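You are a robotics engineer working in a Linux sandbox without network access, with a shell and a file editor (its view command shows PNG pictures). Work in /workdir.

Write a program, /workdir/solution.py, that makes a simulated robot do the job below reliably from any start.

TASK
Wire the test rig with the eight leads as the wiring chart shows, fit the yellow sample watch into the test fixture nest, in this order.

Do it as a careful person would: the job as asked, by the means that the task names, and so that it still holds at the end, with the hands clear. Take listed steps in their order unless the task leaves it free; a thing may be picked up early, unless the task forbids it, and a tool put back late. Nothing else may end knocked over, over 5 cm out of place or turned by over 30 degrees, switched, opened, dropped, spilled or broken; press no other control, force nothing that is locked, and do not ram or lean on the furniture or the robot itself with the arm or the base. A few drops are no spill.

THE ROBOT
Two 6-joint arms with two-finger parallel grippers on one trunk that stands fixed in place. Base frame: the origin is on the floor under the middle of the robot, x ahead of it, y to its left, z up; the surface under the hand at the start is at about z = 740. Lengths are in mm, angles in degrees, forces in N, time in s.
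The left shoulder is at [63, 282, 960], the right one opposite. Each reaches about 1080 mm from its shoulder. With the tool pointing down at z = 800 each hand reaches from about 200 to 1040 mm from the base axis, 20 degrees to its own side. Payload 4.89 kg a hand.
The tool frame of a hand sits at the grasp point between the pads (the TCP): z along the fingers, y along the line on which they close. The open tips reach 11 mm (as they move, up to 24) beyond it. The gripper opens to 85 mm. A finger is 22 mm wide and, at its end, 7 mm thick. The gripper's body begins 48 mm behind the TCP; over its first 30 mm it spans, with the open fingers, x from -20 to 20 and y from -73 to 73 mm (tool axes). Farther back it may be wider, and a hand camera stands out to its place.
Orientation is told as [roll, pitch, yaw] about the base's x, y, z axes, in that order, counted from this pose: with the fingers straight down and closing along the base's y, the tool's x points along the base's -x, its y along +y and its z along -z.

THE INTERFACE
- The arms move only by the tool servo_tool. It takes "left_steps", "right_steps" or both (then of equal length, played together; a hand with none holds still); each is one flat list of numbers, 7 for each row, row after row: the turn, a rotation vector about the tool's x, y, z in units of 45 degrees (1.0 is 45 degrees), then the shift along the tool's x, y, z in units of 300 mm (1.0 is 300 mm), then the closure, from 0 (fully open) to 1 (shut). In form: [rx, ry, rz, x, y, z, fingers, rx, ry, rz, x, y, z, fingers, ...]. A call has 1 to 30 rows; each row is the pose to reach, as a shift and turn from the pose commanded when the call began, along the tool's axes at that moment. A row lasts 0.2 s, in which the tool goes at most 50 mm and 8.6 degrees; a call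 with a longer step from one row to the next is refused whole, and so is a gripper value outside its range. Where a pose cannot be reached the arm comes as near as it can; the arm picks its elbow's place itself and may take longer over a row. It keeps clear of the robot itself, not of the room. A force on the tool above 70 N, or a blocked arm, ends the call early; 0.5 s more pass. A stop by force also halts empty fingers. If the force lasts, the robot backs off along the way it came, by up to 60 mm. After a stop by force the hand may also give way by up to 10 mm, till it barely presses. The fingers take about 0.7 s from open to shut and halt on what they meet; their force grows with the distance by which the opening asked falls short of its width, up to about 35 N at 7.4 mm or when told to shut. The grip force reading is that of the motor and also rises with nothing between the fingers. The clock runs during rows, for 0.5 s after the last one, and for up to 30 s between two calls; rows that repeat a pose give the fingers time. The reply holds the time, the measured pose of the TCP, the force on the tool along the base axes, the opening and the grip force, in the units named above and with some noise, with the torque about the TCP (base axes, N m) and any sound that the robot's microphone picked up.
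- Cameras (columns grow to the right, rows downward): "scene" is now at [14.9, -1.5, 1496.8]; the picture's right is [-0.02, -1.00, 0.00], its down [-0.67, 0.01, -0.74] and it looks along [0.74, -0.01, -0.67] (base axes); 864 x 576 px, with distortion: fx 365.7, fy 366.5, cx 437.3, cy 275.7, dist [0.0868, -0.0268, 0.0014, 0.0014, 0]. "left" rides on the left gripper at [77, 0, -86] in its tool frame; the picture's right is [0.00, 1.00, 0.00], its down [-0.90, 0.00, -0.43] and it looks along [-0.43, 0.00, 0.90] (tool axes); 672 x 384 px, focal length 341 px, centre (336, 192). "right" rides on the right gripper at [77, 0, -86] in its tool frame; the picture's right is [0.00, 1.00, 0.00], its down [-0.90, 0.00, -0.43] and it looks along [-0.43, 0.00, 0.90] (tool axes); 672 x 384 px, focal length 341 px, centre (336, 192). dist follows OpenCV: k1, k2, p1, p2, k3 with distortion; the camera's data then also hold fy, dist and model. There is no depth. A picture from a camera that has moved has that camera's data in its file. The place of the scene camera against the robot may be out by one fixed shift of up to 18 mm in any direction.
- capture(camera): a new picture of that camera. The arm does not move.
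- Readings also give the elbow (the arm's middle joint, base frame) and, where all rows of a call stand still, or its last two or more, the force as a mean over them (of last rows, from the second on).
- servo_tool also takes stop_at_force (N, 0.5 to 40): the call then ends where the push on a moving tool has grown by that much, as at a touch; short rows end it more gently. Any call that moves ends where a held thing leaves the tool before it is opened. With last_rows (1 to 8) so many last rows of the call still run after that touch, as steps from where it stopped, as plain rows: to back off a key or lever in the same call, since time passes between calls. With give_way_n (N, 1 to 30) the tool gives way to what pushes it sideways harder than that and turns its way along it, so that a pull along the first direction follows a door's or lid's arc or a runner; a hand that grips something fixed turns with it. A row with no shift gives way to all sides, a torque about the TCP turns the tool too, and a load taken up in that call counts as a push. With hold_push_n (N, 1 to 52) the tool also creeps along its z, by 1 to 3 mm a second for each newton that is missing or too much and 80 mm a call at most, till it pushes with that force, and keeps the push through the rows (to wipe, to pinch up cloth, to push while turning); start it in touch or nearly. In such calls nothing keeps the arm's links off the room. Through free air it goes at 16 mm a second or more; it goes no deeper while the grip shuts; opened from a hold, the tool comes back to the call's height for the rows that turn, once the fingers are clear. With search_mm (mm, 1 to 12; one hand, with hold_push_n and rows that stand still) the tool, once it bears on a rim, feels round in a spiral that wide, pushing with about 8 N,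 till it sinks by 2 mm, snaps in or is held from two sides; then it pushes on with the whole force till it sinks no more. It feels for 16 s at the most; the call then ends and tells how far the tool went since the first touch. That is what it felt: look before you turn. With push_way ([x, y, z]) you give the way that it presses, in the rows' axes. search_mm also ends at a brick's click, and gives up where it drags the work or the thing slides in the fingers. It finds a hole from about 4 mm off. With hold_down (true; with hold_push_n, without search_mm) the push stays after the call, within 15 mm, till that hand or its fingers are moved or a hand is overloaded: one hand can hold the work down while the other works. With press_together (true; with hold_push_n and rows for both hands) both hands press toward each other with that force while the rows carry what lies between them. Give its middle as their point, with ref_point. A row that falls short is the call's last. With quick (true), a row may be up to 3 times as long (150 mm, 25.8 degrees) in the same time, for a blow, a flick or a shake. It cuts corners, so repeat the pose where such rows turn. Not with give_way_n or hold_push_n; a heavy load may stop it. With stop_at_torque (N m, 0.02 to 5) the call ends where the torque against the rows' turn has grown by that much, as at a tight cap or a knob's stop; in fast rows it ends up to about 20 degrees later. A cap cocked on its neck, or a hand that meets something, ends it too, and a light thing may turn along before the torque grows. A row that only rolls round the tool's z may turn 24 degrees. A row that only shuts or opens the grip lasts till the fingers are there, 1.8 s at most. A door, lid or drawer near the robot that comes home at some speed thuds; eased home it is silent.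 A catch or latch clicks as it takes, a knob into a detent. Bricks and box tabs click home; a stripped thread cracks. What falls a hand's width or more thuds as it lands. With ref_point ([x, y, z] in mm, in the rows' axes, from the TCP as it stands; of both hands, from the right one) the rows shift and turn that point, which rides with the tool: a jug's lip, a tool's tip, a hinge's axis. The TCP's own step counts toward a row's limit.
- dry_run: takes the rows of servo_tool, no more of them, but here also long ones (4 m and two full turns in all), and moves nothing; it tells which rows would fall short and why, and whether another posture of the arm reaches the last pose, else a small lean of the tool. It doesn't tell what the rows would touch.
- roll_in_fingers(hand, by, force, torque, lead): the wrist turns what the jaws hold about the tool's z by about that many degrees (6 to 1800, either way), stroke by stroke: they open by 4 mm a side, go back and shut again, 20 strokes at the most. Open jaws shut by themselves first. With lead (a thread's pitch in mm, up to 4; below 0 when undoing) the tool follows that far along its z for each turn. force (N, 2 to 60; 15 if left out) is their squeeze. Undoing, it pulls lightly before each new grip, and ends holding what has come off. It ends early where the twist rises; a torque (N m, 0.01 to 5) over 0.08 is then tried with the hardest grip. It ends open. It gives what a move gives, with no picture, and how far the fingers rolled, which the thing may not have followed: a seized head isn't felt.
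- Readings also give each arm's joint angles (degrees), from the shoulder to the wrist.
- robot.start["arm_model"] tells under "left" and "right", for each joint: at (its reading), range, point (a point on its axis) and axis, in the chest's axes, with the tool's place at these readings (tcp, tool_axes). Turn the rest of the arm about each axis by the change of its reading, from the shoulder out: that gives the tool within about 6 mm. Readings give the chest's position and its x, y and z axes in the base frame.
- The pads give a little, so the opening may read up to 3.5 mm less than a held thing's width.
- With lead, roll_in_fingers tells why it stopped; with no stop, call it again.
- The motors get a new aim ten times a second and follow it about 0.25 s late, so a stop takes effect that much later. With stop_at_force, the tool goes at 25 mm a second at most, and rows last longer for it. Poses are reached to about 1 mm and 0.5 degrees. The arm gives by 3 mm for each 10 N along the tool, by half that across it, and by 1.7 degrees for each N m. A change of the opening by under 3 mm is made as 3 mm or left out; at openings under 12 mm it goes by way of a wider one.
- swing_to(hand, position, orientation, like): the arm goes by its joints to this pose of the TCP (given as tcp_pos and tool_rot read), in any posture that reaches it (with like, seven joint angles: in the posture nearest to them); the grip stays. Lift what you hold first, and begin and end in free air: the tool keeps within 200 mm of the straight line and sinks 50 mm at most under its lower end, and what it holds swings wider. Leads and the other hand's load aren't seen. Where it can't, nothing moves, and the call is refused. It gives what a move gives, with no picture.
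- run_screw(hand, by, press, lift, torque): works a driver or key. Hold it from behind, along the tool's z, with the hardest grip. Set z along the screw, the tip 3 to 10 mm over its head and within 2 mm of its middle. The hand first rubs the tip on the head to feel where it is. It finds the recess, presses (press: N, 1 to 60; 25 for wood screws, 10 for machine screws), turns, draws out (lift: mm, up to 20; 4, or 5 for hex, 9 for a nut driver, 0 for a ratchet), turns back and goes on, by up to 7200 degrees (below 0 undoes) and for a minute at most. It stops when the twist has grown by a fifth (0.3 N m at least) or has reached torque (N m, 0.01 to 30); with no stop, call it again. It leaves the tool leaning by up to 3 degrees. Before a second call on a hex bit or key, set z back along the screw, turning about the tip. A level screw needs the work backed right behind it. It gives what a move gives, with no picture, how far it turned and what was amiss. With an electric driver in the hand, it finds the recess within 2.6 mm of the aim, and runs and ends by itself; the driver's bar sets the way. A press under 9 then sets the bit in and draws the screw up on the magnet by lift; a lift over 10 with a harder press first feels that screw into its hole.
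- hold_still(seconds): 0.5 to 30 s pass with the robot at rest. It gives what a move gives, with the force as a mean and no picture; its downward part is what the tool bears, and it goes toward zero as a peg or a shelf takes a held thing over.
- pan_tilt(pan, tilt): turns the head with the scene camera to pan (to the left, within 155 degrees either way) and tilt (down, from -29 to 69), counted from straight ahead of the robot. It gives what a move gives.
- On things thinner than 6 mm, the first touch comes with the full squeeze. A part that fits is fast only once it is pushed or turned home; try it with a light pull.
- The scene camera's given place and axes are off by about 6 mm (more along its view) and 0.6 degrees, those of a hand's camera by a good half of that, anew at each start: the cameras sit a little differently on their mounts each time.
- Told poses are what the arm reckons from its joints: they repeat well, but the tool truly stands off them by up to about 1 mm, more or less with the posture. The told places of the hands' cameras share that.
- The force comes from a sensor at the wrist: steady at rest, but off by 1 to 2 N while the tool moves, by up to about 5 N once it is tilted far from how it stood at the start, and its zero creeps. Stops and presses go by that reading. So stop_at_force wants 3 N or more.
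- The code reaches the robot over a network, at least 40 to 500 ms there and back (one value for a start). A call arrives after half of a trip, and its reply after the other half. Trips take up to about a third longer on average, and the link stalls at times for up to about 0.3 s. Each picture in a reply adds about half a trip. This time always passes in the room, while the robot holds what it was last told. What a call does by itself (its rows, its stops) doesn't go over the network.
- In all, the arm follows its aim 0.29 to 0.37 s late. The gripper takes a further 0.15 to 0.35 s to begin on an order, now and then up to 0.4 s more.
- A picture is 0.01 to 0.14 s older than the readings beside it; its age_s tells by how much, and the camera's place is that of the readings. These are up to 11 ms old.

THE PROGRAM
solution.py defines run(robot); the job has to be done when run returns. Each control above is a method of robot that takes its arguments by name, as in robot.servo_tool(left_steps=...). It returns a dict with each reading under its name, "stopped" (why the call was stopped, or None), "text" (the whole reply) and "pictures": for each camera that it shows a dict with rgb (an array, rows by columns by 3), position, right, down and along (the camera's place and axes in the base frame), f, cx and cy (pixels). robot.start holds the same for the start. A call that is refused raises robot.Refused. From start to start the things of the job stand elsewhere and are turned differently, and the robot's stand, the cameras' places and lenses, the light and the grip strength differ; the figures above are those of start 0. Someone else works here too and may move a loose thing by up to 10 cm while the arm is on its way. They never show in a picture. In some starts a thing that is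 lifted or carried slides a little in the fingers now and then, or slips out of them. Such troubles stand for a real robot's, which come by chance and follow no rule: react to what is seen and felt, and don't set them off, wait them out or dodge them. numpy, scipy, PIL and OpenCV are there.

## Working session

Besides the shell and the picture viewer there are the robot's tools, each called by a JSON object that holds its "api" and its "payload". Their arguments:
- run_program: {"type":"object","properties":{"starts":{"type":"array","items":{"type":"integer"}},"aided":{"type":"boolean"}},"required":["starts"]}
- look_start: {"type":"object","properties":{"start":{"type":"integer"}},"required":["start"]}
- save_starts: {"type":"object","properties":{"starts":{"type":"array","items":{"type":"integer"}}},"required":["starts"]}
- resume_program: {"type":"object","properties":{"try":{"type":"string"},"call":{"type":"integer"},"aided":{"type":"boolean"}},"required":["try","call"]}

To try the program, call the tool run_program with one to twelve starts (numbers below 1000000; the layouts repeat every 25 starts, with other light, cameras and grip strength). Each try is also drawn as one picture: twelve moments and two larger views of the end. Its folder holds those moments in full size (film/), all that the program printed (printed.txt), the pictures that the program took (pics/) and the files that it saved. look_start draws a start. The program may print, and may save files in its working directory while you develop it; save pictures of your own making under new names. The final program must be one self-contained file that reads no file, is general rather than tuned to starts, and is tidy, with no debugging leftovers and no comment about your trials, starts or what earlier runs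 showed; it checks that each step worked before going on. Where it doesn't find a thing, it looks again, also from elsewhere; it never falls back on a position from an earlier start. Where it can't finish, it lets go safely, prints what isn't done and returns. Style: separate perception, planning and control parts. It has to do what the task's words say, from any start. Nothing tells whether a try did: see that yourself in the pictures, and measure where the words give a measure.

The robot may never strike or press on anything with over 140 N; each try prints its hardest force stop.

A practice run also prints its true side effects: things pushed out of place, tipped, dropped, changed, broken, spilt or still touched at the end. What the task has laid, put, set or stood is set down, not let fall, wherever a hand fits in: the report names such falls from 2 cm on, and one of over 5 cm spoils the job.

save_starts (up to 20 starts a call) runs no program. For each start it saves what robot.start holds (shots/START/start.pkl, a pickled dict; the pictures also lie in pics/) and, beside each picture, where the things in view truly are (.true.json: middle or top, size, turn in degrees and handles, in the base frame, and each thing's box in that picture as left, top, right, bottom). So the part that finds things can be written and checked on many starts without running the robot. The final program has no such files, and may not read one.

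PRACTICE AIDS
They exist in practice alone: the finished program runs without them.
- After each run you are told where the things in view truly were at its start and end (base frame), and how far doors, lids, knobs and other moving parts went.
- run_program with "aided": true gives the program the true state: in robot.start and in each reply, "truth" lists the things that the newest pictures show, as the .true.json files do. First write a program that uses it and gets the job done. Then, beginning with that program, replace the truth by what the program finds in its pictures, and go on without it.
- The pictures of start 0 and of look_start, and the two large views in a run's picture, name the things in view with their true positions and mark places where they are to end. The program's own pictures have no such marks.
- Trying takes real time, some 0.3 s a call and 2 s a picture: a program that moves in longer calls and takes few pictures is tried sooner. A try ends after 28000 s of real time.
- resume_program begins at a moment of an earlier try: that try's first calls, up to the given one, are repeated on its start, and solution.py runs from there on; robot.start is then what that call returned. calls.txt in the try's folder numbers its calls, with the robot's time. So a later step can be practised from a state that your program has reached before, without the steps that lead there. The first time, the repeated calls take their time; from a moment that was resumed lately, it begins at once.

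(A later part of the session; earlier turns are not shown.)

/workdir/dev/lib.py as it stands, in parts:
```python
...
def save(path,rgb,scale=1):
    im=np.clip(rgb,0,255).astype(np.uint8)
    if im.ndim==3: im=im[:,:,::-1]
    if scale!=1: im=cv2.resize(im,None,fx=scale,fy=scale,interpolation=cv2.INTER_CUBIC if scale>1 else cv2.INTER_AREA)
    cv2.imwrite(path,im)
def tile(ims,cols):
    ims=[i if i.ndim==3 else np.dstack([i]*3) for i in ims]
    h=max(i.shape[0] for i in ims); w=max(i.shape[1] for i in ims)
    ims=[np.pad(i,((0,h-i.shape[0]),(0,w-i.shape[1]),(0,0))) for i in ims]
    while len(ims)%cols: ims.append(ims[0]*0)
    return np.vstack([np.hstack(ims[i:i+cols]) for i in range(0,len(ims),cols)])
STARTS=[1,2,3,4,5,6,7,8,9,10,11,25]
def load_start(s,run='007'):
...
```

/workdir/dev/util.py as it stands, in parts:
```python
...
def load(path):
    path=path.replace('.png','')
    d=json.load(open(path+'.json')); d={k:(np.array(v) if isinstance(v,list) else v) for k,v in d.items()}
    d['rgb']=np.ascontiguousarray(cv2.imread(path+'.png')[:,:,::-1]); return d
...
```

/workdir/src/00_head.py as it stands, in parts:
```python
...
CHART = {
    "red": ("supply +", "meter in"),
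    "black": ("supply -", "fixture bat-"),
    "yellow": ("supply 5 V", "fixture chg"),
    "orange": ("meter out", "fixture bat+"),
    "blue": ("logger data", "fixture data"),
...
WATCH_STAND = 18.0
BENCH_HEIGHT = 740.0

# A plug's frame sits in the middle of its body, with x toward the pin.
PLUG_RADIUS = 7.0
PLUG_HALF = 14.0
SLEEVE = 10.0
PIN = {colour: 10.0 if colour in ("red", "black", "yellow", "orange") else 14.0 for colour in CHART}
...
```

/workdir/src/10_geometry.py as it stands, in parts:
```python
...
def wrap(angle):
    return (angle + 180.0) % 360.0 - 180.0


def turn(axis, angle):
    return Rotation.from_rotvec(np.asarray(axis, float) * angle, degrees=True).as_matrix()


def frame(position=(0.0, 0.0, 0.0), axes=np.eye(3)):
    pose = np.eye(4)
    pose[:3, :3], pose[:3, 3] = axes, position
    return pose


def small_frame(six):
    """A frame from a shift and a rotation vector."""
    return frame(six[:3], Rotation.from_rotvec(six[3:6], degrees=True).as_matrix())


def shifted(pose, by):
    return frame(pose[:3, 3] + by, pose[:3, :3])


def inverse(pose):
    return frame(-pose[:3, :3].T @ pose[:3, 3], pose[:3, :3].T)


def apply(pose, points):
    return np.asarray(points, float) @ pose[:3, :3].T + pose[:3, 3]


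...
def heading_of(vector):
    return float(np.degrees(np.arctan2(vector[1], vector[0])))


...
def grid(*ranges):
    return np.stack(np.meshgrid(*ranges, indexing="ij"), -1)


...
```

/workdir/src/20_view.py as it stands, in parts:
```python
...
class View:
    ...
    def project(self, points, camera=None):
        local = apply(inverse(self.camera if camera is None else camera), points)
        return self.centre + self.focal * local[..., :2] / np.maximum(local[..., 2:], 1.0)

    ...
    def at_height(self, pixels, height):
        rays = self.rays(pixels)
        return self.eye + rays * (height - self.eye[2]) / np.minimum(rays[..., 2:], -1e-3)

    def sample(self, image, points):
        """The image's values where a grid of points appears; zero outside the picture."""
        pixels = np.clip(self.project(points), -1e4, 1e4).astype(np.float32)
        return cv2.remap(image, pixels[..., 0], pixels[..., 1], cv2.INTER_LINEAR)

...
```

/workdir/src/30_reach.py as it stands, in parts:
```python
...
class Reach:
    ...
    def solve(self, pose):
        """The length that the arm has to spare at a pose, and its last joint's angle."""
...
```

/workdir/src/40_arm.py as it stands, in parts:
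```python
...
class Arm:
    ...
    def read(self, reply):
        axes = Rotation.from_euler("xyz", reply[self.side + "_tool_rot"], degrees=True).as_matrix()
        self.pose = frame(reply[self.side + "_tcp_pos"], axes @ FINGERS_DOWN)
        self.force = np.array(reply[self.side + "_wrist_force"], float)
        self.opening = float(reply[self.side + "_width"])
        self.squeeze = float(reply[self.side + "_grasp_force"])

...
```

```bash
cd /workdir; cat > src/21_colour.py <<'E'


# ---------------------------------------------------------------------------
# Perception: colours and outlines
# ---------------------------------------------------------------------------

HUES = {  # from, to and the usual saturation, against the bench's grey
    "red": (-25.0, 13.5, 0.75), "orange": (13.5, 39.0, 0.65), "yellow": (39.0, 85.0, 0.68),
    "green": (95.0, 175.0, 0.46), "blue": (-175.0, -116.0, 0.58), "purple": (-116.0, -45.0, 0.45),
}


def ramp(values, start, end):
    return np.clip((values - start) / (end - start), 0.0, 1.0).astype(np.float32)


class Colours:
    """How strongly each pixel of a view shows the colour of each lead."""

    def __init__(self, view, rig):
        self.view = view
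        rows, columns = view.rgb.shape[:2]
        spots = view.at_height(grid(np.arange(rows), np.arange(columns))[..., ::-1], BENCH_HEIGHT)
        spots = apply(inverse(rig), spots)
        self.bench = (view.clear > 0.5) & (spots[..., 0] > BENCH_FRONT) & (spots[..., 0] < -4.0)
        self.bench &= np.abs(spots[..., 1] + rig[1, 3]) < BENCH_HALF
        plain = self.bench if self.bench.mean() > 0.03 else view.clear > 0.5
        tint = np.median(view.rgb[plain], axis=0)
        smooth = cv2.GaussianBlur(view.rgb, (0, 0), 0.7) / tint
        red, green, blue = np.moveaxis(smooth, -1, 0)
        warm, cold = red - (green + blue) / 2, (green - blue) * 0.866
        self.hue = np.degrees(np.arctan2(cold, warm))
        self.saturation = np.hypot(warm, cold) / np.maximum(smooth.max(-1), 0.45)
        light = smooth.mean(-1)
        level = self.bench_level(light, plain & (self.saturation < 0.15))
        self.shade = light / level
        self.brightest = np.clip(np.mean(250.0 / tint) / level, 1.12, 1.5)
        self.paints = {}

    def bench_level(self, light, plain):
        """The bench's brightness all over the picture, shadows included."""
        weight = plain[::4, ::4].astype(np.float32)
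        small = light[::4, ::4]
        filling = (cv2.GaussianBlur(small * weight, (0, 0), 4) + 1e-4) / (cv2.GaussianBlur(weight, (0, 0), 4) + 1e-4)
        filled = np.clip(np.where(weight > 0, small, filling) * 128, 1, 255).astype(np.uint8)
        window = int(np.clip(5.5 * self.view.focal / (self.view.eye[2] - BENCH_HEIGHT), 4, 20)) * 2 + 1
        level = cv2.GaussianBlur(cv2.medianBlur(filled, window).astype(np.float32), (0, 0), 1.5)
        return cv2.resize(level, light.shape[::-1]) / 128

    def paint(self, colour):
        if colour not in self.paints:
            neutral = ramp(self.saturation, 0.32, 0.18)
            if colour == "white":
                paint = ramp((self.shade - 1) / (self.brightest - 1), 0.15, 0.8) * neutral
            elif colour == "black":
                paint = ramp(self.shade, 0.66, 0.3) * neutral
            else:
                start, end, usual = HUES[colour]
                paint = ramp(self.saturation, 0.2 * usual, 0.9 * usual)
                paint *= ramp(self.hue, start - 3, start + 3) * ramp(self.hue, end + 3, end - 3)
            self.paints[colour] = paint
        return self.paints[colour]

    def shows(self, colour, points):
        """The colour's strength at some points, and whether each is in view."""
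        points = np.asarray(points, float)
        flat = points.reshape(1, -1, 3) if points.ndim < 3 else points
        strength, seen = self.view.sample(self.paint(colour), flat), self.view.sample(self.view.clear, flat)
        return strength.reshape(points.shape[:-1]), seen.reshape(points.shape[:-1]) > 0.5


def outline(view, pose, pieces):
    """Points round a thing of convex pieces as a view shows it, with their outward directions.

    The points are in the thing's frame, the directions in the picture.
    """
    shadows = [view.project(apply(pose, piece)).astype(np.float32) for piece in pieces]
    hulls = [cv2.convexHull(shadow, returnPoints=False).ravel() for shadow in shadows]
    points, outward = [], []
    for index, (piece, shadow, hull) in enumerate(zip(pieces, shadows, hulls)):
        ring = np.append(hull, hull[0])
        sides = np.diff(shadow[ring], axis=0)
        lengths = np.append(0.0, np.cumsum(np.linalg.norm(sides, axis=1)))
        places = np.linspace(0.0, lengths[-1], int(np.clip(lengths[-1] / 2, 12, 90)), endpoint=False)
        rim = np.column_stack([np.interp(places, lengths, piece[ring, axis]) for axis in range(3)])
        along = sides[np.searchsorted(lengths, places, "right") - 1]
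        normals = along[:, ::-1] * [1, -1] / np.linalg.norm(along, axis=1, keepdims=True)
        beyond = view.project(apply(pose, rim)) + 1.5 * normals
        free = np.ones(len(rim), bool)
        for other in set(range(len(pieces))) - {index}:
            polygon = shadows[other][hulls[other]]
            free &= [cv2.pointPolygonTest(polygon, tuple(map(float, pixel)), True) < -0.5 for pixel in beyond]
        points.append(rim[free])
        outward.append(normals[free])
    return np.concatenate(points), np.concatenate(outward)


def find_edges(paint, pixels, outward, reach):
    """Where the paint ends along each outward direction, and how sharply."""
    offsets = np.arange(-reach - 1.5, reach + 1.6, 0.5)
    lines = (pixels[:, None] + offsets[:, None] * outward[:, None]).astype(np.float32)
    profile = cv2.remap(paint, lines[..., 0], lines[..., 1], cv2.INTER_LINEAR)
    drop = np.maximum(profile[:, :-6] - profile[:, 6:], 0.0)
    offsets = offsets[3:-3]
    best = offsets[np.argmax(drop * np.exp(-0.5 * (offsets / reach) ** 2), axis=1)]
    weights = drop ** 3 * (np.abs(offsets - best[:, None]) <= 1.5) + 1e-9
    found = (weights * offsets).sum(1) / weights.sum(1)
    return pixels + found[:, None] * outward, weights.max(1) ** (1 / 3)


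def fit_outline(pictures, colour, pieces, pose, spread, reaches=(6.0, 3.0, 2.0), masked=True):
    """Move a thing till its outline lies on the edges of its colour in some pictures.

    The spread tells how far it may shift and turn along its own axes. Returns the pose
    and the share of the outline in view that found an edge.
    """
    values, spread = np.zeros(7), np.append(spread, 0.5)
    for reach in reaches:
        marks = []
        for picture in pictures:
            view, placed = picture.view, pose @ small_frame(values)
            points, outward = outline(view, placed, pieces)
            seen = picture.shows(colour, apply(placed, points))[1] | (not masked)
            if seen.sum() >= 8:
                points, outward = points[seen], outward[seen]
                edges, sharpness = find_edges(picture.paint(colour), view.project(apply(placed, points)), outward, reach)
                marks.append((view, points, outward, edges, ramp(sharpness, 0.08, 0.35)))
        if not marks:
            return pose, 0.0

        def misses(trial):
            moved = pose @ small_frame(trial)
            return np.concatenate([((view.project(apply(moved, points)) - edges) * outward).sum(1) + trial[6]
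                                   for view, points, outward, edges, _ in marks])

        trust = np.concatenate([mark[4] for mark in marks])
        for _ in range(3):
            now = misses(values)
            slopes = np.column_stack([(misses(values + 0.01 * step) - now) / 0.01 for step in np.eye(7)])
            weights = trust / (1 + (now / (0.4 * reach)) ** 2) / 1.5 ** 2
            values = values - np.linalg.solve(slopes.T @ (slopes * weights[:, None]) + np.diag(spread ** -2.0),
                                              slopes.T @ (weights * now) + values / spread ** 2)
    return pose @ small_frame(values), float(np.mean(trust * (np.abs(misses(values)) < 1.3)))
E
cat > src/23_plugs.py <<'E'


# ---------------------------------------------------------------------------
# Perception: plugs
# ---------------------------------------------------------------------------

@dataclass
class Plug:
    colour: str
    pose: np.ndarray
    likeness: float

    @property
    def place(self):
        return self.pose[:3, 3]

    @property
    def heading(self):
        return heading_of(self.pose[:3, 0])


def round_piece(*rings):
    angles = np.radians(np.arange(0.0, 360.0, 10.0))
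    return np.concatenate([np.column_stack([np.full(36, x), radius * np.cos(angles), radius * np.sin(angles)])
                           for x, radius in rings])


PLUG_SHAPE = (round_piece((-PLUG_HALF, PLUG_RADIUS), (PLUG_HALF, PLUG_RADIUS)),
              round_piece((-PLUG_HALF, 4.0), (-PLUG_HALF - SLEEVE, 2.6)))
ON_BENCH = np.array([6.0, 6.0, 0.2, 0.01, 0.5, 15.0])
ANYWHERE = np.array([6.0, 6.0, 3.0, 0.01, 8.0, 15.0])


def flat_points(xs, ys):
    return grid(np.array(xs, float), np.array(ys, float), [0.0]).reshape(-1, 3)


def plug_likeness(picture, colour, poses):
    """How well each pose explains the colour: a filled body, free flanks and a cord at the rear only."""
    def mean(points):
        strength, seen = picture.shows(colour, points @ np.swapaxes(poses[:, :3, :3], 1, 2) + poses[:, None, :3, 3])
        return (strength * seen).sum(1) / np.maximum(seen.sum(1), 1), seen.mean(1)

    body, in_view = mean(flat_points(np.arange(-12, 13, 4), [-5, -2, 2, 5]))
    flanks = mean(flat_points(np.arange(-12, 13, 4), [-12, 12]))[0]
    ends = mean(flat_points([-23, 23], [-7, 7]))[0]
    rear = mean(flat_points([-20, -23, -26, -31], [-1.2, 1.2]))[0]
    front = mean(flat_points([23, 26, 31], [-2.5, 2.5]))[0]
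    return np.where(in_view > 0.85, 0.8 * body - 0.5 * flanks - 0.3 * ends + 0.2 * (rear - front), 0.0)


def find_plugs(picture, rig, colour, around=None, radius=45.0):
    """The plugs of a colour that lie on the bench, in all the picture or round a place."""
    xs = np.arange(BENCH_FRONT, -8.0, 2.0)
    ys = np.arange(-BENCH_HALF, BENCH_HALF, 2.0) - rig[1, 3]
    cells = apply(rig, grid(xs, ys, [0.0])[:, :, 0])
    cells[..., 2] = BENCH_HEIGHT + PLUG_RADIUS
    strength, seen = picture.shows(colour, cells)
    thick = cv2.blur(strength * seen, (5, 5)) > 0.62
    if around is not None:
        thick &= np.linalg.norm(cells[..., :2] - around[:2], axis=-1) < radius
    thick &= cv2.blur(strength * seen, (17, 17)) < 0.72
    seeds = cells[thick]
    seeds = seeds[::len(seeds) // 1300 + 1]
    if not len(seeds):
        return []
    poses = np.repeat([frame(axes=turn(Z, heading)) for heading in range(0, 360, 15)], len(seeds), axis=0)
    poses[:, :3, 3] = np.tile(seeds, (24, 1))
    scores = plug_likeness(picture, colour, poses)
    plugs = []
    for _ in range(6):
        best = np.argmax(scores)
        if scores[best] < 0.45:
            break
        scores[np.linalg.norm(poses[:, :3, 3] - poses[best, :3, 3], axis=1) < 12.0] = 0.0
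        tries = []
        for start in (poses[best], poses[best] @ frame(axes=turn(Z, 180))):
            pose, edged = fit_outline([picture], colour, PLUG_SHAPE, start, ON_BENCH)
            tries.append(Plug(colour, pose, (edged + plug_likeness(picture, colour, pose[None])[0]) / 2))
        plugs.append(max(tries, key=lambda plug: plug.likeness))
    return distinct([plug for plug in plugs if plug.likeness > 0.55])


def distinct(plugs):
    """The likeliest of all sightings of each plug."""
    kept = []
    for plug in sorted(plugs, key=lambda plug: -plug.likeness):
        if all(other.colour != plug.colour or np.linalg.norm(other.place - plug.place) > 12.5 for other in kept):
            kept.append(plug)
    return kept
E
python3 - <<'E'
p='/workdir/src/00_head.py'; s=open(p).read()
s=s.replace("BENCH_HEIGHT = 740.0\n","BENCH_HEIGHT = 740.0\nBENCH_FRONT = -290.0\nBENCH_HALF = 600.0\n")
open(p,'w').write(s)
E
cat > dev/t3.py <<'E'
exec(open('/workdir/dev/lib.py').read())
def true_plugs(D):
    out=[]
    for t in D['truth']:
        c=t['name'].split()[0]; h=t['yaw']-90
        out.append(Plug(c,frame(np.array(t['centre'])-(2 if PIN[c]>10 else 0)*(turn(Z,h)@X),turn(Z,h)),1))
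    return out
E={}
for s in STARTS:
    D=load_start(s); T=true_plugs(D); allp=[]; t0=time.time(); line=''
    for side in ('left','right'):
        rig=D[side]['rig']
        for kind in ('over','close'):
          for v in D[side][kind]:
            pic=Colours(v,rig)
            for c in CHART:
                for p in find_plugs(pic,rig,c):
                    if kind=='over': allp.append(p)
                    ts=[t for t in T if t.colour==c]
                    if ts:
                        t=min(ts,key=lambda t:np.linalg.norm(t.place-p.place)); e=(inverse(t.pose)@p.pose)[:3,3]
                        if np.linalg.norm(e)>3.5 or abs(wrap(p.heading-t.heading))>8: print('  off',s,os.path.basename(v.path),c,e,round(wrap(p.heading-t.heading)),round(p.likeness,2))
                        else: E.setdefault((c,kind),[]).append([*e[:2],wrap(p.heading-t.heading),p.likeness])
                    elif abs(wrap(p.heading-180))>60: print('  dir',s,os.path.basename(v.path),c,p.place,round(p.heading),round(p.likeness,2))
    P=distinct(allp)
    print(s,round(time.time()-t0,1),' '.join(c[:3]+':'+','.join(f'{p.likeness:.2f}' for p in P if p.colour==c) for c in CHART))
for k in sorted(E): a=np.array(E[k]); print(k,len(a),a.mean(0),a.std(0),a[:,3].min().round(2))
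E
python3 dev/t3.py
```

```text
  off 1 020_left black [-14.63  -1.81   0.  ] -165 0.57
  off 1 022_left black [-179.06 -358.1    -0.  ] -119 0.74
  off 1 022_left black [-173.32 -342.94   -0.  ] 82 0.72
  off 1 022_left black [-195.98 -325.49   -0.  ] 164 0.71
  off 1 022_left black [-180.37 -330.03   -0.  ] -26 0.71
  off 1 022_left yellow [-101.89 -177.14   -0.  ] 172 0.73
  off 1 022_left yellow [ -87.57 -192.09   -0.  ] -92 0.72
  off 1 022_left orange [-13.33   0.66  -0.  ] 164 0.55
  off 1 024_left black [-177.72 -353.07    0.  ] -109 0.75
  off 1 024_left yellow [ -86.65 -181.87   -0.01] -98 0.79
  off 1 034_left black [ 4.15 -0.25 -0.01] 0 0.66
  dir 1 072_right purple [682.48 -46.51 747.  ] 20 0.56
1 6.1 red:0.98,0.98 bla:0.90,0.90,0.75,0.71,0.71,0.57 yel:0.95,0.94,0.79,0.73 ora:0.96,0.96,0.55 blu:0.98,0.96 whi:0.97,0.96 gre:0.98,0.97 pur:0.98,0.97,0.56
  off 2 020_left red [-45.35  15.52  -0.  ] 138 0.74
  off 2 020_left red [-36.93   6.27  -0.  ] -53 0.63
  off 2 020_left blue [-15.23   2.57   0.  ] 159 0.56
  dir 2 020_left purple [ 770.36 -148.06  747.  ] -32 0.59
  off 2 022_left red [-43.54  11.29  -0.  ] 144 0.62
  off 2 022_left black [-291.9  -226.12   -0.01] -77 0.76
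  off 2 022_left black [-298.32 -208.8     0.  ] 116 0.64
  off 2 022_left black [-14.61   0.63   0.  ] 163 0.57
  off 2 022_left yellow [-68.32 -59.39  -0.  ] 163 0.72
  off 2 022_left yellow [-12.74  -2.13   0.  ] -161 0.57
  off 2 022_left yellow [-13.39  -1.55   0.  ] -162 0.56
  off 2 022_left orange [-17.03   1.45  -0.  ] 166 0.6
  off 2 024_left red [-16.17  -2.27  -0.  ] -162 0.58
  off 2 024_left black [-297.52 -207.27   -0.  ] 108 0.61
  off 2 024_left black [-294.74 -226.72    0.  ] -82 0.6
  off 2 024_left yellow [-62.32 -52.26  -0.  ] -29 0.62
  off 2 024_left yellow [-75.95 -47.52  -0.  ] 172 0.56
  off 2 028_left orange [-13.46  -0.58   0.01] 4 0.58
  off 2 032_left black [ 58.24 -15.2   -0.  ] 43 0.56
  off 2 043_left black [ 29.06 -56.5    0.02] -128 0.56
  off 2 065_right red [-43.67  16.23  -0.  ] 138 0.75
  off 2 065_right blue [-14.6    2.11   0.  ] 160 0.56
  dir 2 067_right purple [ 768.86 -148.63  747.  ] -34 0.59
  dir 2 067_right purple [ 756.44 -190.63  747.  ] -34 0.56
2 5.8 red:0.96,0.96,0.75,0.58 bla:0.85,0.81,0.76,0.64,0.57 yel:0.97,0.97,0.72,0.57,0.56,0.56 ora:0.95,0.95,0.60 blu:0.98,0.96,0.56 whi:0.97,0.96 gre:0.98,0.98 pur:0.98,0.97,0.59,0.56
  off 3 024_left black [-201.64 -423.74    0.  ] 8 0.55
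  off 3 026_left orange [-15.8    4.55   0.  ] 155 0.63
  off 3 026_left orange [-11.28   2.5    0.  ] 159 0.55
  off 3 033_left black [4.54 1.79 0.01] 1 0.62
  dir 3 041_left white [ 670.75 -107.68  746.98] 5 0.87
  off 3 066_right blue [-14.25  -1.15   0.  ] -165 0.55
  dir 3 066_right purple [ 765.81 -210.25  747.  ] -47 0.56
3 5.5 red:0.96,0.95 bla:0.91,0.90,0.55 yel:0.97,0.96 ora:0.97,0.96,0.63,0.55 blu:0.97,0.96,0.55 whi:0.98,0.98 gre:0.98,0.98 pur:0.98,0.97,0.56
  off 4 023_left yellow [-15.96   1.41   0.  ] 161 0.57
  off 4 023_left orange [-132.75  -22.28    0.  ] -72 0.55
  off 4 025_left orange [-14.5    0.57  -0.  ] 163 0.57
  dir 4 031_left white [601.8  203.26 747.01] 1 0.82
  off 4 034_left black [-5.62 -0.31 -0.01] 0 0.7
  off 4 039_left red [ 3.39 -0.34  0.01] -179 0.58
  off 4 039_left black [-187. -335.   -0.] 62 0.58
  off 4 047_left black [-3.82 -0.32 -0.01] 0 0.73
4 5.8 red:0.96,0.95 bla:0.84,0.80 yel:0.97,0.97,0.57 ora:0.96,0.96,0.57,0.55 blu:0.98,0.97 whi:0.97,0.97 gre:0.97,0.96 pur:0.97,0.97
  off 5 020_left blue [-13.8    1.11   0.  ] 162 0.58
  off 5 023_left red [-14.97   1.12  -0.  ] 164 0.56
  off 5 023_left black [ 178.87 -388.56   -0.  ] 27 0.72
  off 5 023_left black [ 194.13 -390.9    -0.  ] 130 0.71
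  off 5 023_left black [ 167.9  -398.58   -0.  ] -130 0.64
  off 5 023_left yellow [-136.65 -131.72   -0.01] -171 0.73
  dir 5 023_left white [ 789.32 -111.57  747.  ] -12 0.67
  off 5 025_left red [-42.61  -7.54  -0.01] 48 0.6
  off 5 025_left red [-53.29 -21.3   -0.  ] -130 0.59
  off 5 025_left black [ 202.93 -408.24   -0.  ] -61 0.83
  off 5 025_left black [ 192.83 -391.93   -0.  ] 125 0.76
  off 5 025_left black [ 180.29 -389.44    0.  ] 27 0.62
  off 5 025_left yellow [-119.64 -137.34   -0.01] -89 0.76
  off 5 043_left red [ 6.24 -0.31  0.  ] 0 0.59
  off 5 068_right black [-1.24  2.49 -0.  ] 15 0.63
5 5.6 red:0.97,0.97,0.60,0.59,0.56 bla:0.92,0.92,0.83,0.76,0.72,0.64 yel:0.98,0.98,0.76,0.73 ora:0.98,0.97 blu:0.98,0.97,0.58 whi:0.96,0.91 gre:0.97,0.97 pur:0.98,0.98
  off 6 021_left black [-15.72  -2.54  -0.  ] -162 0.56
  off 6 021_left black [-15.28  -2.76  -0.  ] -161 0.55
  off 6 021_left orange [-107.65  -13.28   -0.  ] -97 0.6
  off 6 025_left black [ 213.66 -415.66   -0.  ] -58 0.84
  off 6 025_left black [ 203.61 -401.36   -0.  ] 130 0.68
  off 6 025_left black [ 189.8  -399.41    0.  ] 29 0.68
  off 6 025_left yellow [ -44.7  -196.69    0.  ] -91 0.71
  off 6 025_left yellow [-47.44  -8.05  -0.  ] 58 0.64
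  off 6 029_left black [ 4.95 -1.55  0.01] 2 0.72
  off 6 035_left black [-6.15 -0.37 -0.01] 0 0.69
  off 6 035_left black [107.24  61.88   0.01] -164 0.56
  off 6 068_right black [-14.15  -1.97  -0.  ] -162 0.56
  off 6 068_right orange [-107.82  -12.3    -0.  ] -97 0.61
  dir 6 068_right white [ 758.92 -128.45  747.  ] 31 0.57
  dir 6 068_right purple [ 678.95 -235.8   747.  ] -19 0.55
  off 6 070_right orange [-112.14  -21.21   -0.  ] 83 0.58
6 5.7 red:0.98,0.97 bla:0.91,0.91,0.84,0.68,0.68,0.56,0.56 yel:0.97,0.96,0.71,0.64 ora:0.98,0.97,0.61 blu:0.98,0.98 whi:0.98,0.98,0.57 gre:0.98,0.97 pur:0.98,0.98,0.55
  off 7 021_left blue [-12.6    0.02   0.  ] 159 0.58
  dir 7 021_left purple [ 797.15 -183.52  747.  ] 15 0.56
  off 7 024_left black [-164.55 -340.31   -0.  ] 179 0.74
  off 7 024_left black [-135.13 -364.97   -0.01] -105 0.71
  off 7 024_left black [-133.13 -347.36    0.  ] 100 0.65
  off 7 024_left black [-144.4  -340.87   -0.  ] 6 0.61
  off 7 024_left black [-177.12 -340.41   -0.  ] -175 0.56
  off 7 024_left yellow [-168.04  -20.03   -0.  ] -109 0.74
  off 7 024_left yellow [-178.51   -1.7    -0.  ] 158 0.7
  off 7 026_left black [-134.35 -361.31    0.  ] -96 0.81
  off 7 026_left black [-134.58 -341.86    0.  ] 100 0.56
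  off 7 026_left yellow [-163.49  -14.19   -0.01] -115 0.71
  off 7 026_left yellow [-159.03    2.73   -0.  ] 84 0.59
  off 7 066_right orange [-11.2   -2.98   0.  ] -164 0.55
  off 7 066_right blue [ 2.69 -2.28  0.01] -1 0.9
  off 7 066_right blue [-12.09   0.53  -0.  ] 159 0.6
  dir 7 068_right green [ 784.82 -447.99  747.  ] 9 0.57
7 5.5 red:0.97,0.96 bla:0.89,0.87,0.81,0.74,0.65,0.61,0.56 yel:0.98,0.98,0.74,0.70,0.59 ora:0.99,0.99 blu:0.98,0.97 whi:0.97,0.96 gre:0.97,0.96,0.57 pur:0.98,0.98,0.56
  off 8 021_left red [-13.42  -1.34  -0.  ] -161 0.56
  off 8 021_left yellow [-3.24  0.4   0.  ] -179 0.64
  off 8 021_left yellow [-16.63   2.8    0.  ] 163 0.55
  off 8 023_left black [ 108.44 -333.98    0.01] -36 0.75
  off 8 023_left black [  87.81 -330.31   -0.  ] 54 0.61
  off 8 023_left yellow [ -19.04 -196.17   -0.01] -32 0.8
  off 8 023_left yellow [-13.65   1.06   0.  ] 165 0.57
  off 8 023_left yellow [-13.72   0.94   0.  ] 163 0.56
  off 8 025_left black [ 100.87 -327.46   -0.  ] 150 0.79
  off 8 025_left yellow [ -21.81 -199.46    0.  ] 71 0.61
  off 8 030_left black [-4.49  0.75 -0.01] 0 0.68
  off 8 030_left black [-1.49 -3.32 -0.  ] -14 0.59
  dir 8 030_left white [602.4  194.74 747.01] 0 0.76
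  off 8 033_left black [-1.02  2.5   0.  ] 8 0.66
  off 8 069_right yellow [-16.99  -1.35   0.  ] -156 0.58
  dir 8 069_right purple [ 812.67 -159.61  747.  ] -12 0.64
  dir 8 071_right green [ 795.24 -406.82  747.  ] 8 0.57
  off 8 078_right black [ 63.85 285.24  -0.  ] 96 0.56
8 6.4 red:0.96,0.96 bla:0.92,0.89,0.79,0.61 yel:0.98,0.98,0.80,0.58,0.56 ora:0.97,0.97 blu:0.98,0.98 whi:0.99,0.98 gre:0.96,0.96,0.57 pur:0.98,0.97,0.64
  off 9 021_left red [-14.61  -2.53   0.  ] -160 0.56
  off 9 023_left black [ -41.16 -247.63   -0.  ] -177 0.74
  off 9 023_left black [ -28.73 -245.82    0.01] 10 0.74
  off 9 023_left black [ -18.16 -276.45   -0.  ] -93 0.73
  off 9 023_left yellow [-159.11   -3.24    0.  ] 70 0.77
  off 9 023_left yellow [-167.85   13.46   -0.01] 155 0.74
  off 9 025_left black [ -18.54 -272.74   -0.  ] -92 0.8
  off 9 025_left black [ -18.61 -255.3    -0.  ] 95 0.78
  off 9 025_left yellow [-158.31    1.4    -0.  ] -115 0.76
  off 9 067_right blue [-15.08   1.01   0.  ] 161 0.57
  off 9 069_right blue [-13.2   -1.41  -0.  ] -164 0.56
9 5.8 red:0.97,0.96,0.56 bla:0.93,0.93,0.80,0.78,0.74,0.74 yel:0.97,0.95,0.77,0.74 ora:0.98,0.98 blu:0.97,0.97,0.57,0.56 whi:0.98,0.97 gre:0.96,0.96 pur:0.99,0.98
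  off 10 020_left red [-15.    -2.97   0.  ] -162 0.56
  off 10 020_left black [-15.44  -2.37  -0.  ] -164 0.56
  off 10 020_left orange [-14.15  -1.83   0.  ] -161 0.57
  off 10 023_left black [ -58.85 -357.84   -0.01] -64 0.82
  off 10 023_left black [ -68.3  -342.06   -0.  ] 129 0.62
  off 10 023_left yellow [-84.33  20.52  -0.01] -83 0.76
  off 10 023_left yellow [-58.4   10.98  -0.  ] -54 0.63
  off 10 025_left yellow [-60.29   8.78  -0.  ] -47 0.58
  off 10 025_left yellow [-15.6   -1.66   0.  ] -165 0.56
  off 10 030_left black [ -82.7  -336.02   -0.01] 17 0.57
  dir 10 030_left white [606.14 167.67 747.  ] 1 0.74
  off 10 068_right black [-5.35  0.19  0.  ] -1 0.64
  dir 10 070_right purple [ 790.35 -198.37  747.01] 35 0.56
  off 10 074_right black [ 80.96 178.97   0.01] 92 0.65
10 5.1 red:0.97,0.96,0.56 bla:0.88,0.82,0.72,0.62,0.56 yel:0.97,0.96,0.76,0.63,0.56 ora:0.97,0.97,0.57 blu:0.97,0.96 whi:0.95,0.94 gre:0.96,0.96 pur:0.96,0.96,0.56
  off 11 021_left blue [-14.21   2.49   0.  ] 161 0.58
  off 11 021_left blue [-13.48   2.45   0.  ] 160 0.57
  off 11 023_left black [  42.37 -454.38    0.  ] -52 0.78
  off 11 023_left yellow [-114.08   16.71   -0.01] -89 0.78
  off 11 025_left black [  44.79 -455.64   -0.  ] -54 0.74
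  off 11 025_left yellow [-106.66   -9.24   -0.01] 99 0.71
  off 11 025_left yellow [-12.76  -1.76  -0.  ] -164 0.55
  off 11 033_left black [5.89 1.45 0.  ] 3 0.57
11 5.2 red:0.96,0.95 bla:0.91,0.90,0.78 yel:0.96,0.96,0.78,0.71,0.55 ora:0.97,0.96 blu:0.97,0.96,0.58 whi:0.99,0.98 gre:0.97,0.97 pur:0.98,0.97
  off 25 021_left black [-5.84  0.54 -0.  ] 0 0.67
  off 25 021_left black [-7.72  0.3  -0.  ] 0 0.65
  off 25 021_left blue [-14.2   1.4  -0. ] 161 0.58
  off 25 023_left black [ -41.55 -363.29   -0.01] -28 0.8
  off 25 023_left black [ -59.86 -353.79   -0.01] 153 0.78
  off 25 023_left yellow [-37.93 -97.55  -0.  ] -32 0.74
  off 25 025_left orange [-7.97 -0.35 -0.01] 163 0.71
  off 25 031_left black [ -41.85 -364.71   -0.02] -29 0.63
  off 25 031_left black [ -79.19 -374.72    0.02] -115 0.62
  off 25 052_left yellow [ 6.22  1.03 -0.01] -10 0.64
  off 25 075_right red [-16.35   3.29  -0.01] -3 0.62
  off 25 075_right black [-9.14  1.39 -0.  ] 0 0.64
  off 25 078_right orange [-15.74  -0.86  -0.  ] -163 0.57
  dir 25 078_right green [ 796.45 -425.47  747.  ] -24 0.56
  off 25 080_right blue [-13.53  -0.55   0.  ] -162 0.56
  off 25 084_right black [ 1.16  7.83 -0.02] -2 0.75
25 5.3 red:0.96,0.96,0.62 bla:0.83,0.80,0.78,0.70 yel:0.98,0.97,0.74 ora:0.97,0.96,0.57 blu:0.98,0.98,0.58,0.56 whi:0.98,0.98 gre:0.97,0.96,0.56 pur:0.98,0.97
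('black', 'close') 26 [-0.3   0.08  0.93  0.79] [1.15 1.1  2.2  0.08] 0.66
('black', 'over') 78 [0.04 0.34 0.18 0.84] [1.03 1.04 1.26 0.07] 0.65
('blue', 'close') 25 [ 0.28 -0.03 -0.23  0.97] [0.61 0.78 0.22 0.01] 0.93
('blue', 'over') 91 [-0.31 -0.07 -0.01  0.96] [0.76 0.93 0.35 0.01] 0.89
('orange', 'close') 54 [ 0.26 -0.01 -0.01  0.95] [0.64 0.54 0.4  0.02] 0.86
('orange', 'over') 88 [-0.45  0.02 -0.03  0.95] [1.03 0.68 0.52 0.02] 0.88
('red', 'close') 45 [0.27 0.08 0.01 0.95] [0.67 0.42 0.5  0.03] 0.84
('red', 'over') 91 [-0.33  0.13  0.05  0.95] [0.93 0.77 0.59 0.02] 0.89
('yellow', 'close') 42 [ 0.06 -0.06  0.09  0.95] [0.6  0.47 0.35 0.02] 0.88
('yellow', 'over') 52 [-0.53 -0.07  0.09  0.96] [0.78 0.63 0.39 0.02] 0.91
```

```bash
cd /workdir; sed -n '2,7p' dev/t3.py >> dev/lib.py; cat > dev/t4.py <<'E'
exec(open('/workdir/dev/lib.py').read())
cases=[(1,'034_left'),(4,'034_left'),(6,'029_left'),(6,'035_left'),(25,'021_left'),(10,'068_right'),(25,'084_right'),(8,'030_left'),(11,'033_left')]
rows=[[],[],[]]
for s,n in cases:
    D=load_start(s); side=n.split('_')[1]
    v=[v for v in D[side]['over']+D[side]['close'] if n in v.path][0]
    pic=Colours(v,D[side]['rig']); T=[t for t in true_plugs(D) if t.colour=='black']
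    c=v.project(np.mean([t.place for t in T],0)); 
    crop=lambda im: cv2.resize(cv2.getRectSubPix(im.astype(np.float32),(160,110),tuple(map(float,c))),None,fx=2.5,fy=2.5,interpolation=cv2.INTER_CUBIC)
    rows[0].append(crop((v.rgb/255)**.6*255)); rows[1].append(crop(pic.paint('black')*255))
    t=T[0]; 
    inside=pic.view.sample(pic.shade,apply(t.pose,flat_points(np.arange(-10,11,4),np.arange(-15,16,2.)).reshape(6,-1,3))).mean(0); print(s,n,inside)
save('tmp/m.png',tile(rows[0][:5]+rows[1][:5]+rows[0][5:]+[rows[0][0]*0]+rows[1][5:],5),.9)
E
python3 dev/t4.py
```

```text
1 034_left [1.   0.99 0.97 0.98 0.39 0.54 0.69 0.82 0.39 0.23 0.19 0.46 0.76 1.04 1.17 1.24]
4 034_left [1.09 1.08 1.06 1.03 0.64 0.47 0.61 0.74 0.4  0.26 0.22 0.37 0.53 0.86 1.03 1.1 ]
6 029_left [0.91 0.73 0.48 0.38 0.2  0.22 0.26 0.31 0.39 0.56 0.61 0.43 0.65 1.29 1.39 1.35]
6 035_left [1.   0.94 0.91 0.86 0.52 0.35 0.46 0.58 0.36 0.32 0.26 0.34 0.45 0.57 0.73 0.86]
25 021_left [1.04 0.99 0.92 0.86 0.75 0.43 0.49 0.65 0.58 0.32 0.25 0.42 0.73 0.83 0.93 0.98]
10 068_right [1.02 1.03 0.89 0.42 0.54 0.73 0.65 0.41 0.27 0.21 0.17 0.21 0.33 0.59 0.95 1.05]
25 084_right [0. 0. 0. 0. 0. 0. 0. 0. 0. 0. 0. 0. 0. 0. 0. 0.]
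8 030_left [0.97 0.87 0.68 0.51 0.3  0.28 0.32 0.37 0.4  0.58 0.73 0.45 0.43 1.   1.03 1.06]
11 033_left [1.   0.97 0.93 0.88 0.87 0.41 0.61 0.76 0.69 0.34 0.25 0.24 0.97 1.48 0.99 0.92]
```

View /workdir/tmp/m.png

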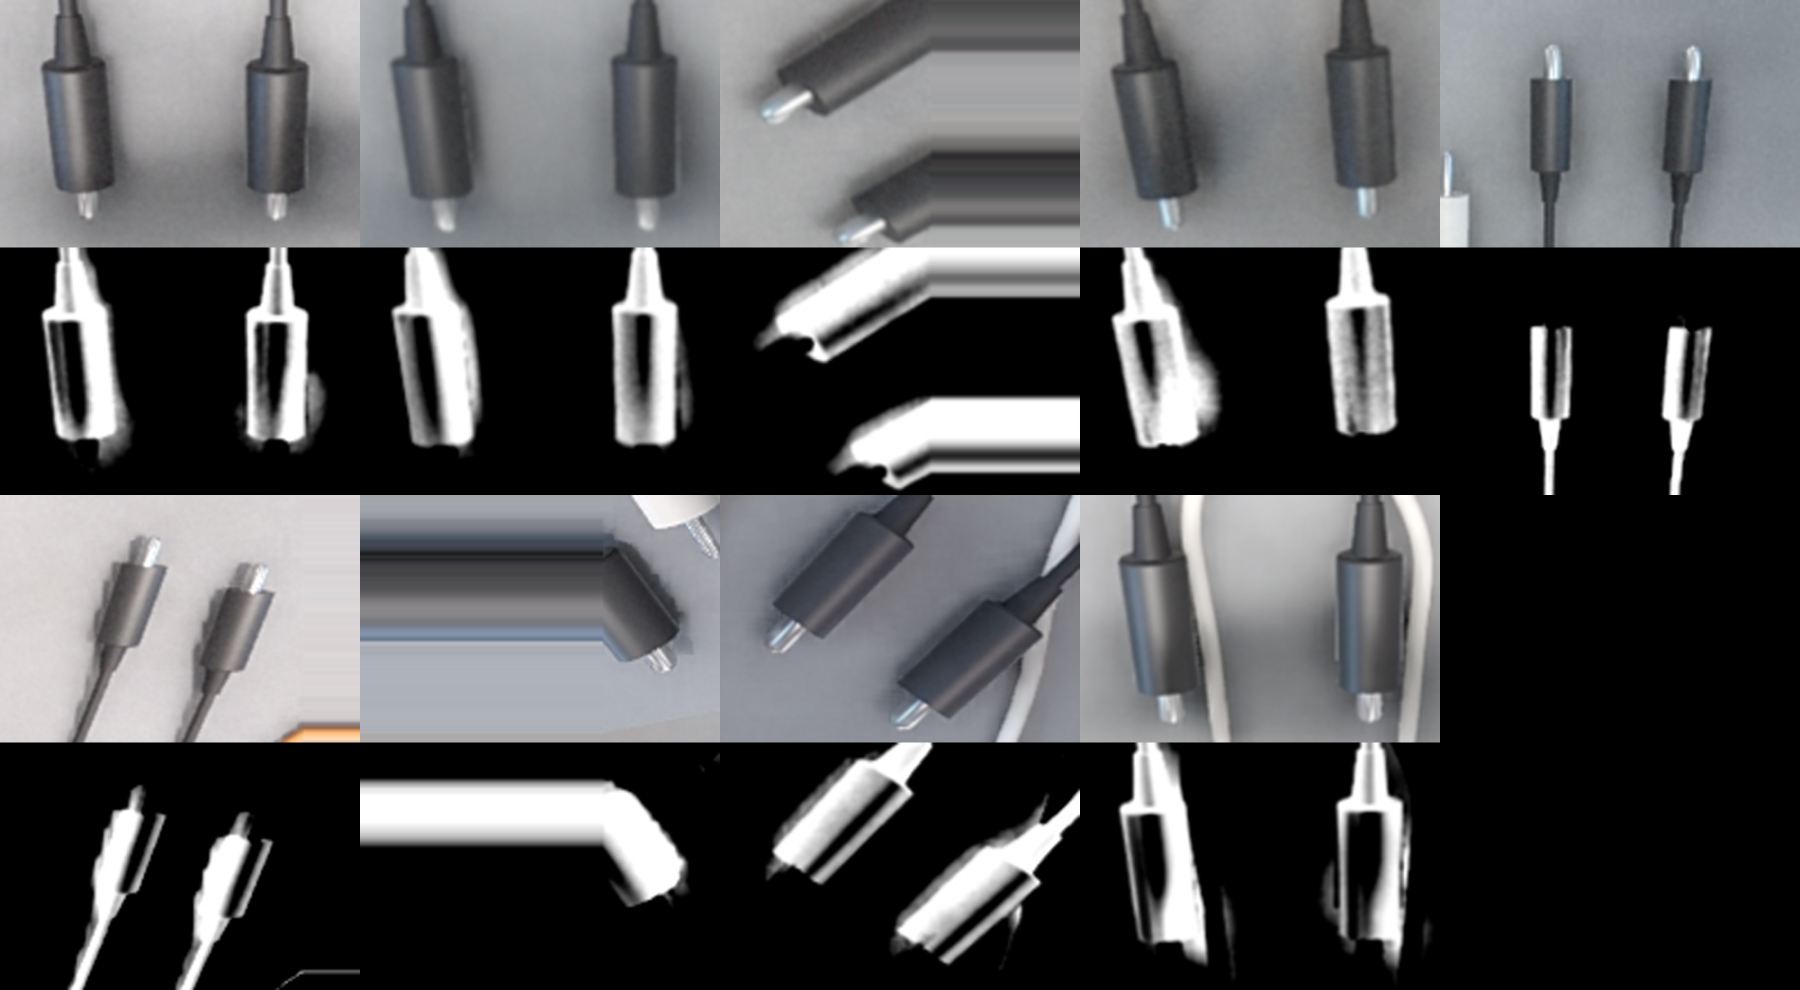

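```bash
cd /workdir; python3 - <<'E'
p='/workdir/src/21_colour.py'; s=open(p).read()
s=s.replace("""        self.shade = light / level
""","""        self.shade, self.darkness = light / level, -np.log(np.clip(smooth.max(-1) / level, 0.06, 1.1))
""")
s=s.replace("""        window = int(np.clip(5.5 * self.view.focal / (self.view.eye[2] - BENCH_HEIGHT), 4, 20)) * 2 + 1
""","""        window = int(np.clip(5.5 * self.scale, 4, 20)) * 2 + 1
""")
s=s.replace("""        self.view = view
        rows, columns""","""        self.view, self.scale = view, view.focal / (view.eye[2] - BENCH_HEIGHT)
        rows, columns""")
s=s.replace("""                paint = ramp(self.shade, 0.66, 0.3) * neutral
""","""                size = int(2.5 * self.scale) * 2 + 1
                gloss = cv2.getStructuringElement(cv2.MORPH_ELLIPSE, (size, size))
                paint = cv2.morphologyEx(ramp(self.darkness, 0.25, 0.7), cv2.MORPH_CLOSE, gloss) * neutral
""")
s=s.replace("""    def shows(self, colour, points):""","""    def relief(self, colour):
        \"\"\"An image that falls off at the edges of things of that colour.\"\"\"
        return self.darkness if colour == "black" else self.paint(colour)

    def shows(self, colour, points):""")
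s=s.replace("find_edges(picture.paint(colour), view.project(apply(placed, points)), outward, reach)","find_edges(picture.relief(colour), view.project(apply(placed, points)), outward, reach)")
s=s.replace("def fit_outline(pictures, colour, pieces, pose, spread, reaches=(6.0, 3.0, 2.0), masked=True):",'''def search_outline(picture, colour, pieces, pose, shifts, angles, masked=True):
    """The pose among some shifts and turns whose outline runs best along the colour's edges, and how well."""
    view, relief = picture.view, cv2.GaussianBlur(picture.relief(colour), (0, 0), 0.8)
    slopes = np.dstack([cv2.Sobel(relief, cv2.CV_32F, *order, scale=-0.125) for order in ((1, 0), (0, 1))])
    slopes /= np.linalg.norm(slopes, axis=-1, keepdims=True) + 0.06
    best = (pose, 0.0)
    for angle in angles:
        turned = pose @ frame(axes=turn(Z, angle))
        points, outward = outline(view, turned, pieces)
        points = apply(turned, points) + (shifts @ pose[:3, :3].T)[:, None]
        agreement = np.maximum((view.sample(slopes, points) * outward).sum(-1), 0.0) ** 2
        seen = view.sample(view.clear, points) if masked else np.ones_like(agreement)
        scores = (agreement * seen).sum(1) / np.maximum(seen.sum(1), 0.7 * seen.shape[1])
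        if scores.max() > best[1]:
            best = (shifted(turned, pose[:3, :3] @ shifts[scores.argmax()]), float(scores.max()))
    return best


def fit_outline(pictures, colour, pieces, pose, spread, reaches=(3.0, 2.0), masked=True):''')
open(p,'w').write(s)
p='/workdir/src/23_plugs.py'; s=open(p).read()
s=s.replace("""    rear = mean(flat_points([-20, -23, -26, -31], [-1.2, 1.2]))[0]
    front = mean(flat_points([23, 26, 31], [-2.5, 2.5]))[0]
    return np.where(in_view > 0.85, 0.8 * body - 0.5 * flanks - 0.3 * ends + 0.2 * (rear - front), 0.0)
""","""    rear, rear_in_view = mean(flat_points([-20, -23, -26, -31], [-1.2, 1.2]))
    front = mean(flat_points([23, 26, 31], [-2.5, 2.5]))[0]
    likeness = 0.7 * body - 0.5 * flanks - 0.3 * ends + 0.3 * (rear - front)
    return np.where((in_view > 0.9) & (rear_in_view > 0.7), likeness, 0.0)
""")
s=s.replace("""            pose, edged = fit_outline([picture], colour, PLUG_SHAPE, start, ON_BENCH)
""","""            start = search_outline(picture, colour, PLUG_SHAPE, start, NEARBY, (-12, -6, 0, 6, 12))[0]
            pose, edged = fit_outline([picture], colour, PLUG_SHAPE, start, ON_BENCH)
""")
s=s.replace("""def plug_likeness""","""NEARBY = flat_points(np.arange(-9.0, 9.1, 1.0), np.arange(-4.0, 4.1, 1.0))


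def plug_likeness""")
s=s.replace("if scores[best] < 0.45","if scores[best] < 0.5").replace("plug.likeness > 0.55]","plug.likeness > 0.66]")
s=s.replace("""poses[best, :3, 3], axis=1) < 12.0] = 0.0
""","""poses[best, :3, 3], axis=1) < 11.0] = 0.0
""")
s=s.replace("""    return distinct([plug""","""        found = apply(inverse(plugs[-1].pose), poses[:, :3, 3])
        scores[(np.abs(found[:, 0]) < 22.0) & (np.abs(found[:, 1]) < 9.0)] = 0.0
    return distinct([plug""")
open(p,'w').write(s)
p='/workdir/src/00_head.py'; s=open(p).read()
s=s.replace("BENCH_FRONT = -290.0","BENCH_FRONT = -284.0")
open(p,'w').write(s)
E
cat > dev/t3.py <<'E'
exec(open('/workdir/dev/lib.py').read())
E={}; watch={}
for s in STARTS:
    D=load_start(s); T=true_plugs(D); allp=[]; t0=time.time(); line=''
    tj=json.load(open(glob.glob(f'/workdir/shots/{s%25}/pics/*scene.true.json')[0])) 
    for side in ('left','right'):
        rig=D[side]['rig']
        for kind in ('over','close'):
          for v in D[side][kind]:
            pic=Colours(v,rig)
            for c in CHART:
                for p in find_plugs(pic,rig,c):
                    if kind=='over': allp.append(p)
                    ts=[t for t in T if t.colour==c]
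                    if ts:
                        t=min(ts,key=lambda t:np.linalg.norm(t.place-p.place)); e=(inverse(t.pose)@p.pose)[:3,3]
                        if np.linalg.norm(e)>3.5 or abs(wrap(p.heading-t.heading))>8:
                            if not (p.place[1]>400 and np.linalg.norm(e)>40): line+=f' [{os.path.basename(v.path)[:5]} {c} {e[0]:.0f},{e[1]:.0f} {wrap(p.heading-t.heading):.0f} {p.likeness:.2f}]'
                        else: E.setdefault((c,kind),[]).append([*e[:2],wrap(p.heading-t.heading),p.likeness])
                    elif abs(wrap(p.heading-180))>60: line+=f' [dir {os.path.basename(v.path)[:5]} {c} {p.place[:2].round()} {p.heading:.0f} {p.likeness:.2f}]'
    P=distinct(allp)
    print(s,round(time.time()-t0,1),' '.join(c[:3]+':'+','.join(f'{p.likeness*100:.0f}' for p in P if p.colour==c) for c in ('black','yellow','white')), [sum(p.colour==c for p in P) for c in CHART],line)
for k in sorted(E):
  if k[0] in('black','red'): a=np.array(E[k]); print(k,len(a),a.mean(0),a.std(0),a[:,3].min().round(2))
E
python3 dev/t3.py
```

```text
1 9.9 bla:97,96,80,78 yel:95,94,75,69 whi:95,95 [2, 4, 4, 2, 2, 2, 2, 2]  [dir 080_r white [756. -64.] -2 0.70]
2 11.2 bla:98,98,79,76 yel:97,97,71 whi:97,97 [3, 4, 3, 2, 2, 2, 2, 2]  [022_l black -299,-209 106 0.76] [dir 032_l white [776. -96.] -0 0.79] [065_r red -44,16 135 0.67]
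3 9.6 bla:97,95 yel:97,97 whi:98,98 [2, 2, 2, 2, 2, 2, 2, 2] 
4 9.1 bla:94,88 yel:97,97 whi:97,97 [2, 2, 2, 2, 2, 2, 2, 2]  [039_l red 0,-0 -179 0.68]
5 9.8 bla:98,97,82,77 yel:98,98 whi:95,91 [2, 4, 2, 2, 2, 2, 2, 2]  [029_l yellow 0,-0 -179 0.74] [032_l red -10,0 1 0.71] [dir 032_l white [ 779. -113.] 8 0.69] [043_l red 1,-0 -180 0.71] [043_l black -0,-0 180 0.71]
6 10.1 bla:99,96,82,79 yel:97,95 whi:98,97 [2, 4, 2, 2, 2, 2, 2, 2]  [042_l orange -1,-0 180 0.66]
7 9.6 bla:96,96,82,73 yel:98,98,71 whi:97,96 [2, 4, 3, 2, 2, 2, 2, 2]  [024_l black -162,-340 178 0.73] [026_l black -135,-361 -98 0.82] [026_l yellow -164,-14 -113 0.71] [dir 042_l white [ 711. -141.] -20 0.74]
8 10.8 bla:98,96,79 yel:98,98,76 whi:99,98 [2, 3, 3, 2, 2, 2, 2, 2] 
9 9.4 bla:98,97,82,79,74 yel:97,95,77,74 whi:98,97 [2, 5, 4, 2, 2, 2, 2, 2]  [044_l black -0,0 180 0.69] [dir 069_r green [ 801. -363.] -3 0.75]
10 8.4 bla:98,98,75,73 yel:97,96 whi:93,93 [2, 4, 2, 2, 2, 2, 2, 2]  [023_l black -61,-359 -66 0.75] [023_l black -69,-343 126 0.70] [025_l black -68,-342 124 0.73] [025_l black -59,-362 -73 0.70]
11 7.9 bla:96,94,77 yel:96,96,75 whi:99,98 [2, 3, 3, 2, 2, 2, 2, 2]  [064_r black -1,2 -175 0.78]
25 8.9 bla:97,96 yel:98,97 whi:98,98 [2, 2, 2, 2, 2, 2, 2, 2]  [052_l black -7,-0 176 0.71]
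('black', 'close') 41 [0.31 0.25 0.14 0.89] [0.63 0.6  0.66 0.08] 0.67
('black', 'over') 90 [ 0.04  0.08 -0.02  0.92] [0.88 0.73 0.58 0.05] 0.74
('red', 'close') 41 [0.25 0.09 0.05 0.95] [0.64 0.4  0.48 0.02] 0.91
('red', 'over') 88 [-0.31  0.12  0.07  0.95] [0.94 0.77 0.58 0.01] 0.9
```

```bash
cd /workdir; python3 - <<'E'
p='/workdir/src/23_plugs.py'; s=open(p).read()
s=s.replace("""    front = mean(flat_points([23, 26, 31], [-2.5, 2.5]))[0]
""","""    front, front_in_view = mean(flat_points([23, 26, 31], [-2.5, 2.5]))
""").replace("(in_view > 0.9) & (rear_in_view > 0.7)","(in_view > 0.9) & (np.minimum(rear_in_view, front_in_view) > 0.6)")
s=s.replace("return np.where((in_view > 0.9) & (np.minimum(rear_in_view, front_in_view) > 0.6), likeness, 0.0)","return likeness * (in_view > 0.9) * (np.minimum(rear_in_view, front_in_view) > 0.6)")
open(p,'w').write(s)
E
cat > dev/t5.py <<'E'
exec(open('/workdir/dev/lib.py').read())
ims=[]
for s in STARTS:
    D=load_start(s)
    W=None
    for f in glob.glob(f'/workdir/shots/{s%25}/pics/*.true.json'):
        j=json.load(open(f)); j=j if isinstance(j,list) else j.get('things',j)
        for t in j:
            if 'watch' in t['name']: W=t
    print(s,W)
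    v=D['left']['over'][2]; pic=Colours(v,D['left']['rig'])
    y=cv2.blur(pic.paint('black')*pic.bench,(35,35)); r,c=np.unravel_index(y.argmax(),y.shape)
    ims.append(cv2.resize(cv2.getRectSubPix(v.rgb,(110,100),(float(c),float(r))),None,fx=2.7,fy=2.7,interpolation=cv2.INTER_CUBIC)[::-1,::-1])
save('tmp/m.png',tile(ims,6))
E
python3 dev/t5.py | cut -c1-200
```

```text
1 None
2 None
3 None
4 None
5 None
6 None
7 None
8 None
9 None
10 None
11 None
25 None
```

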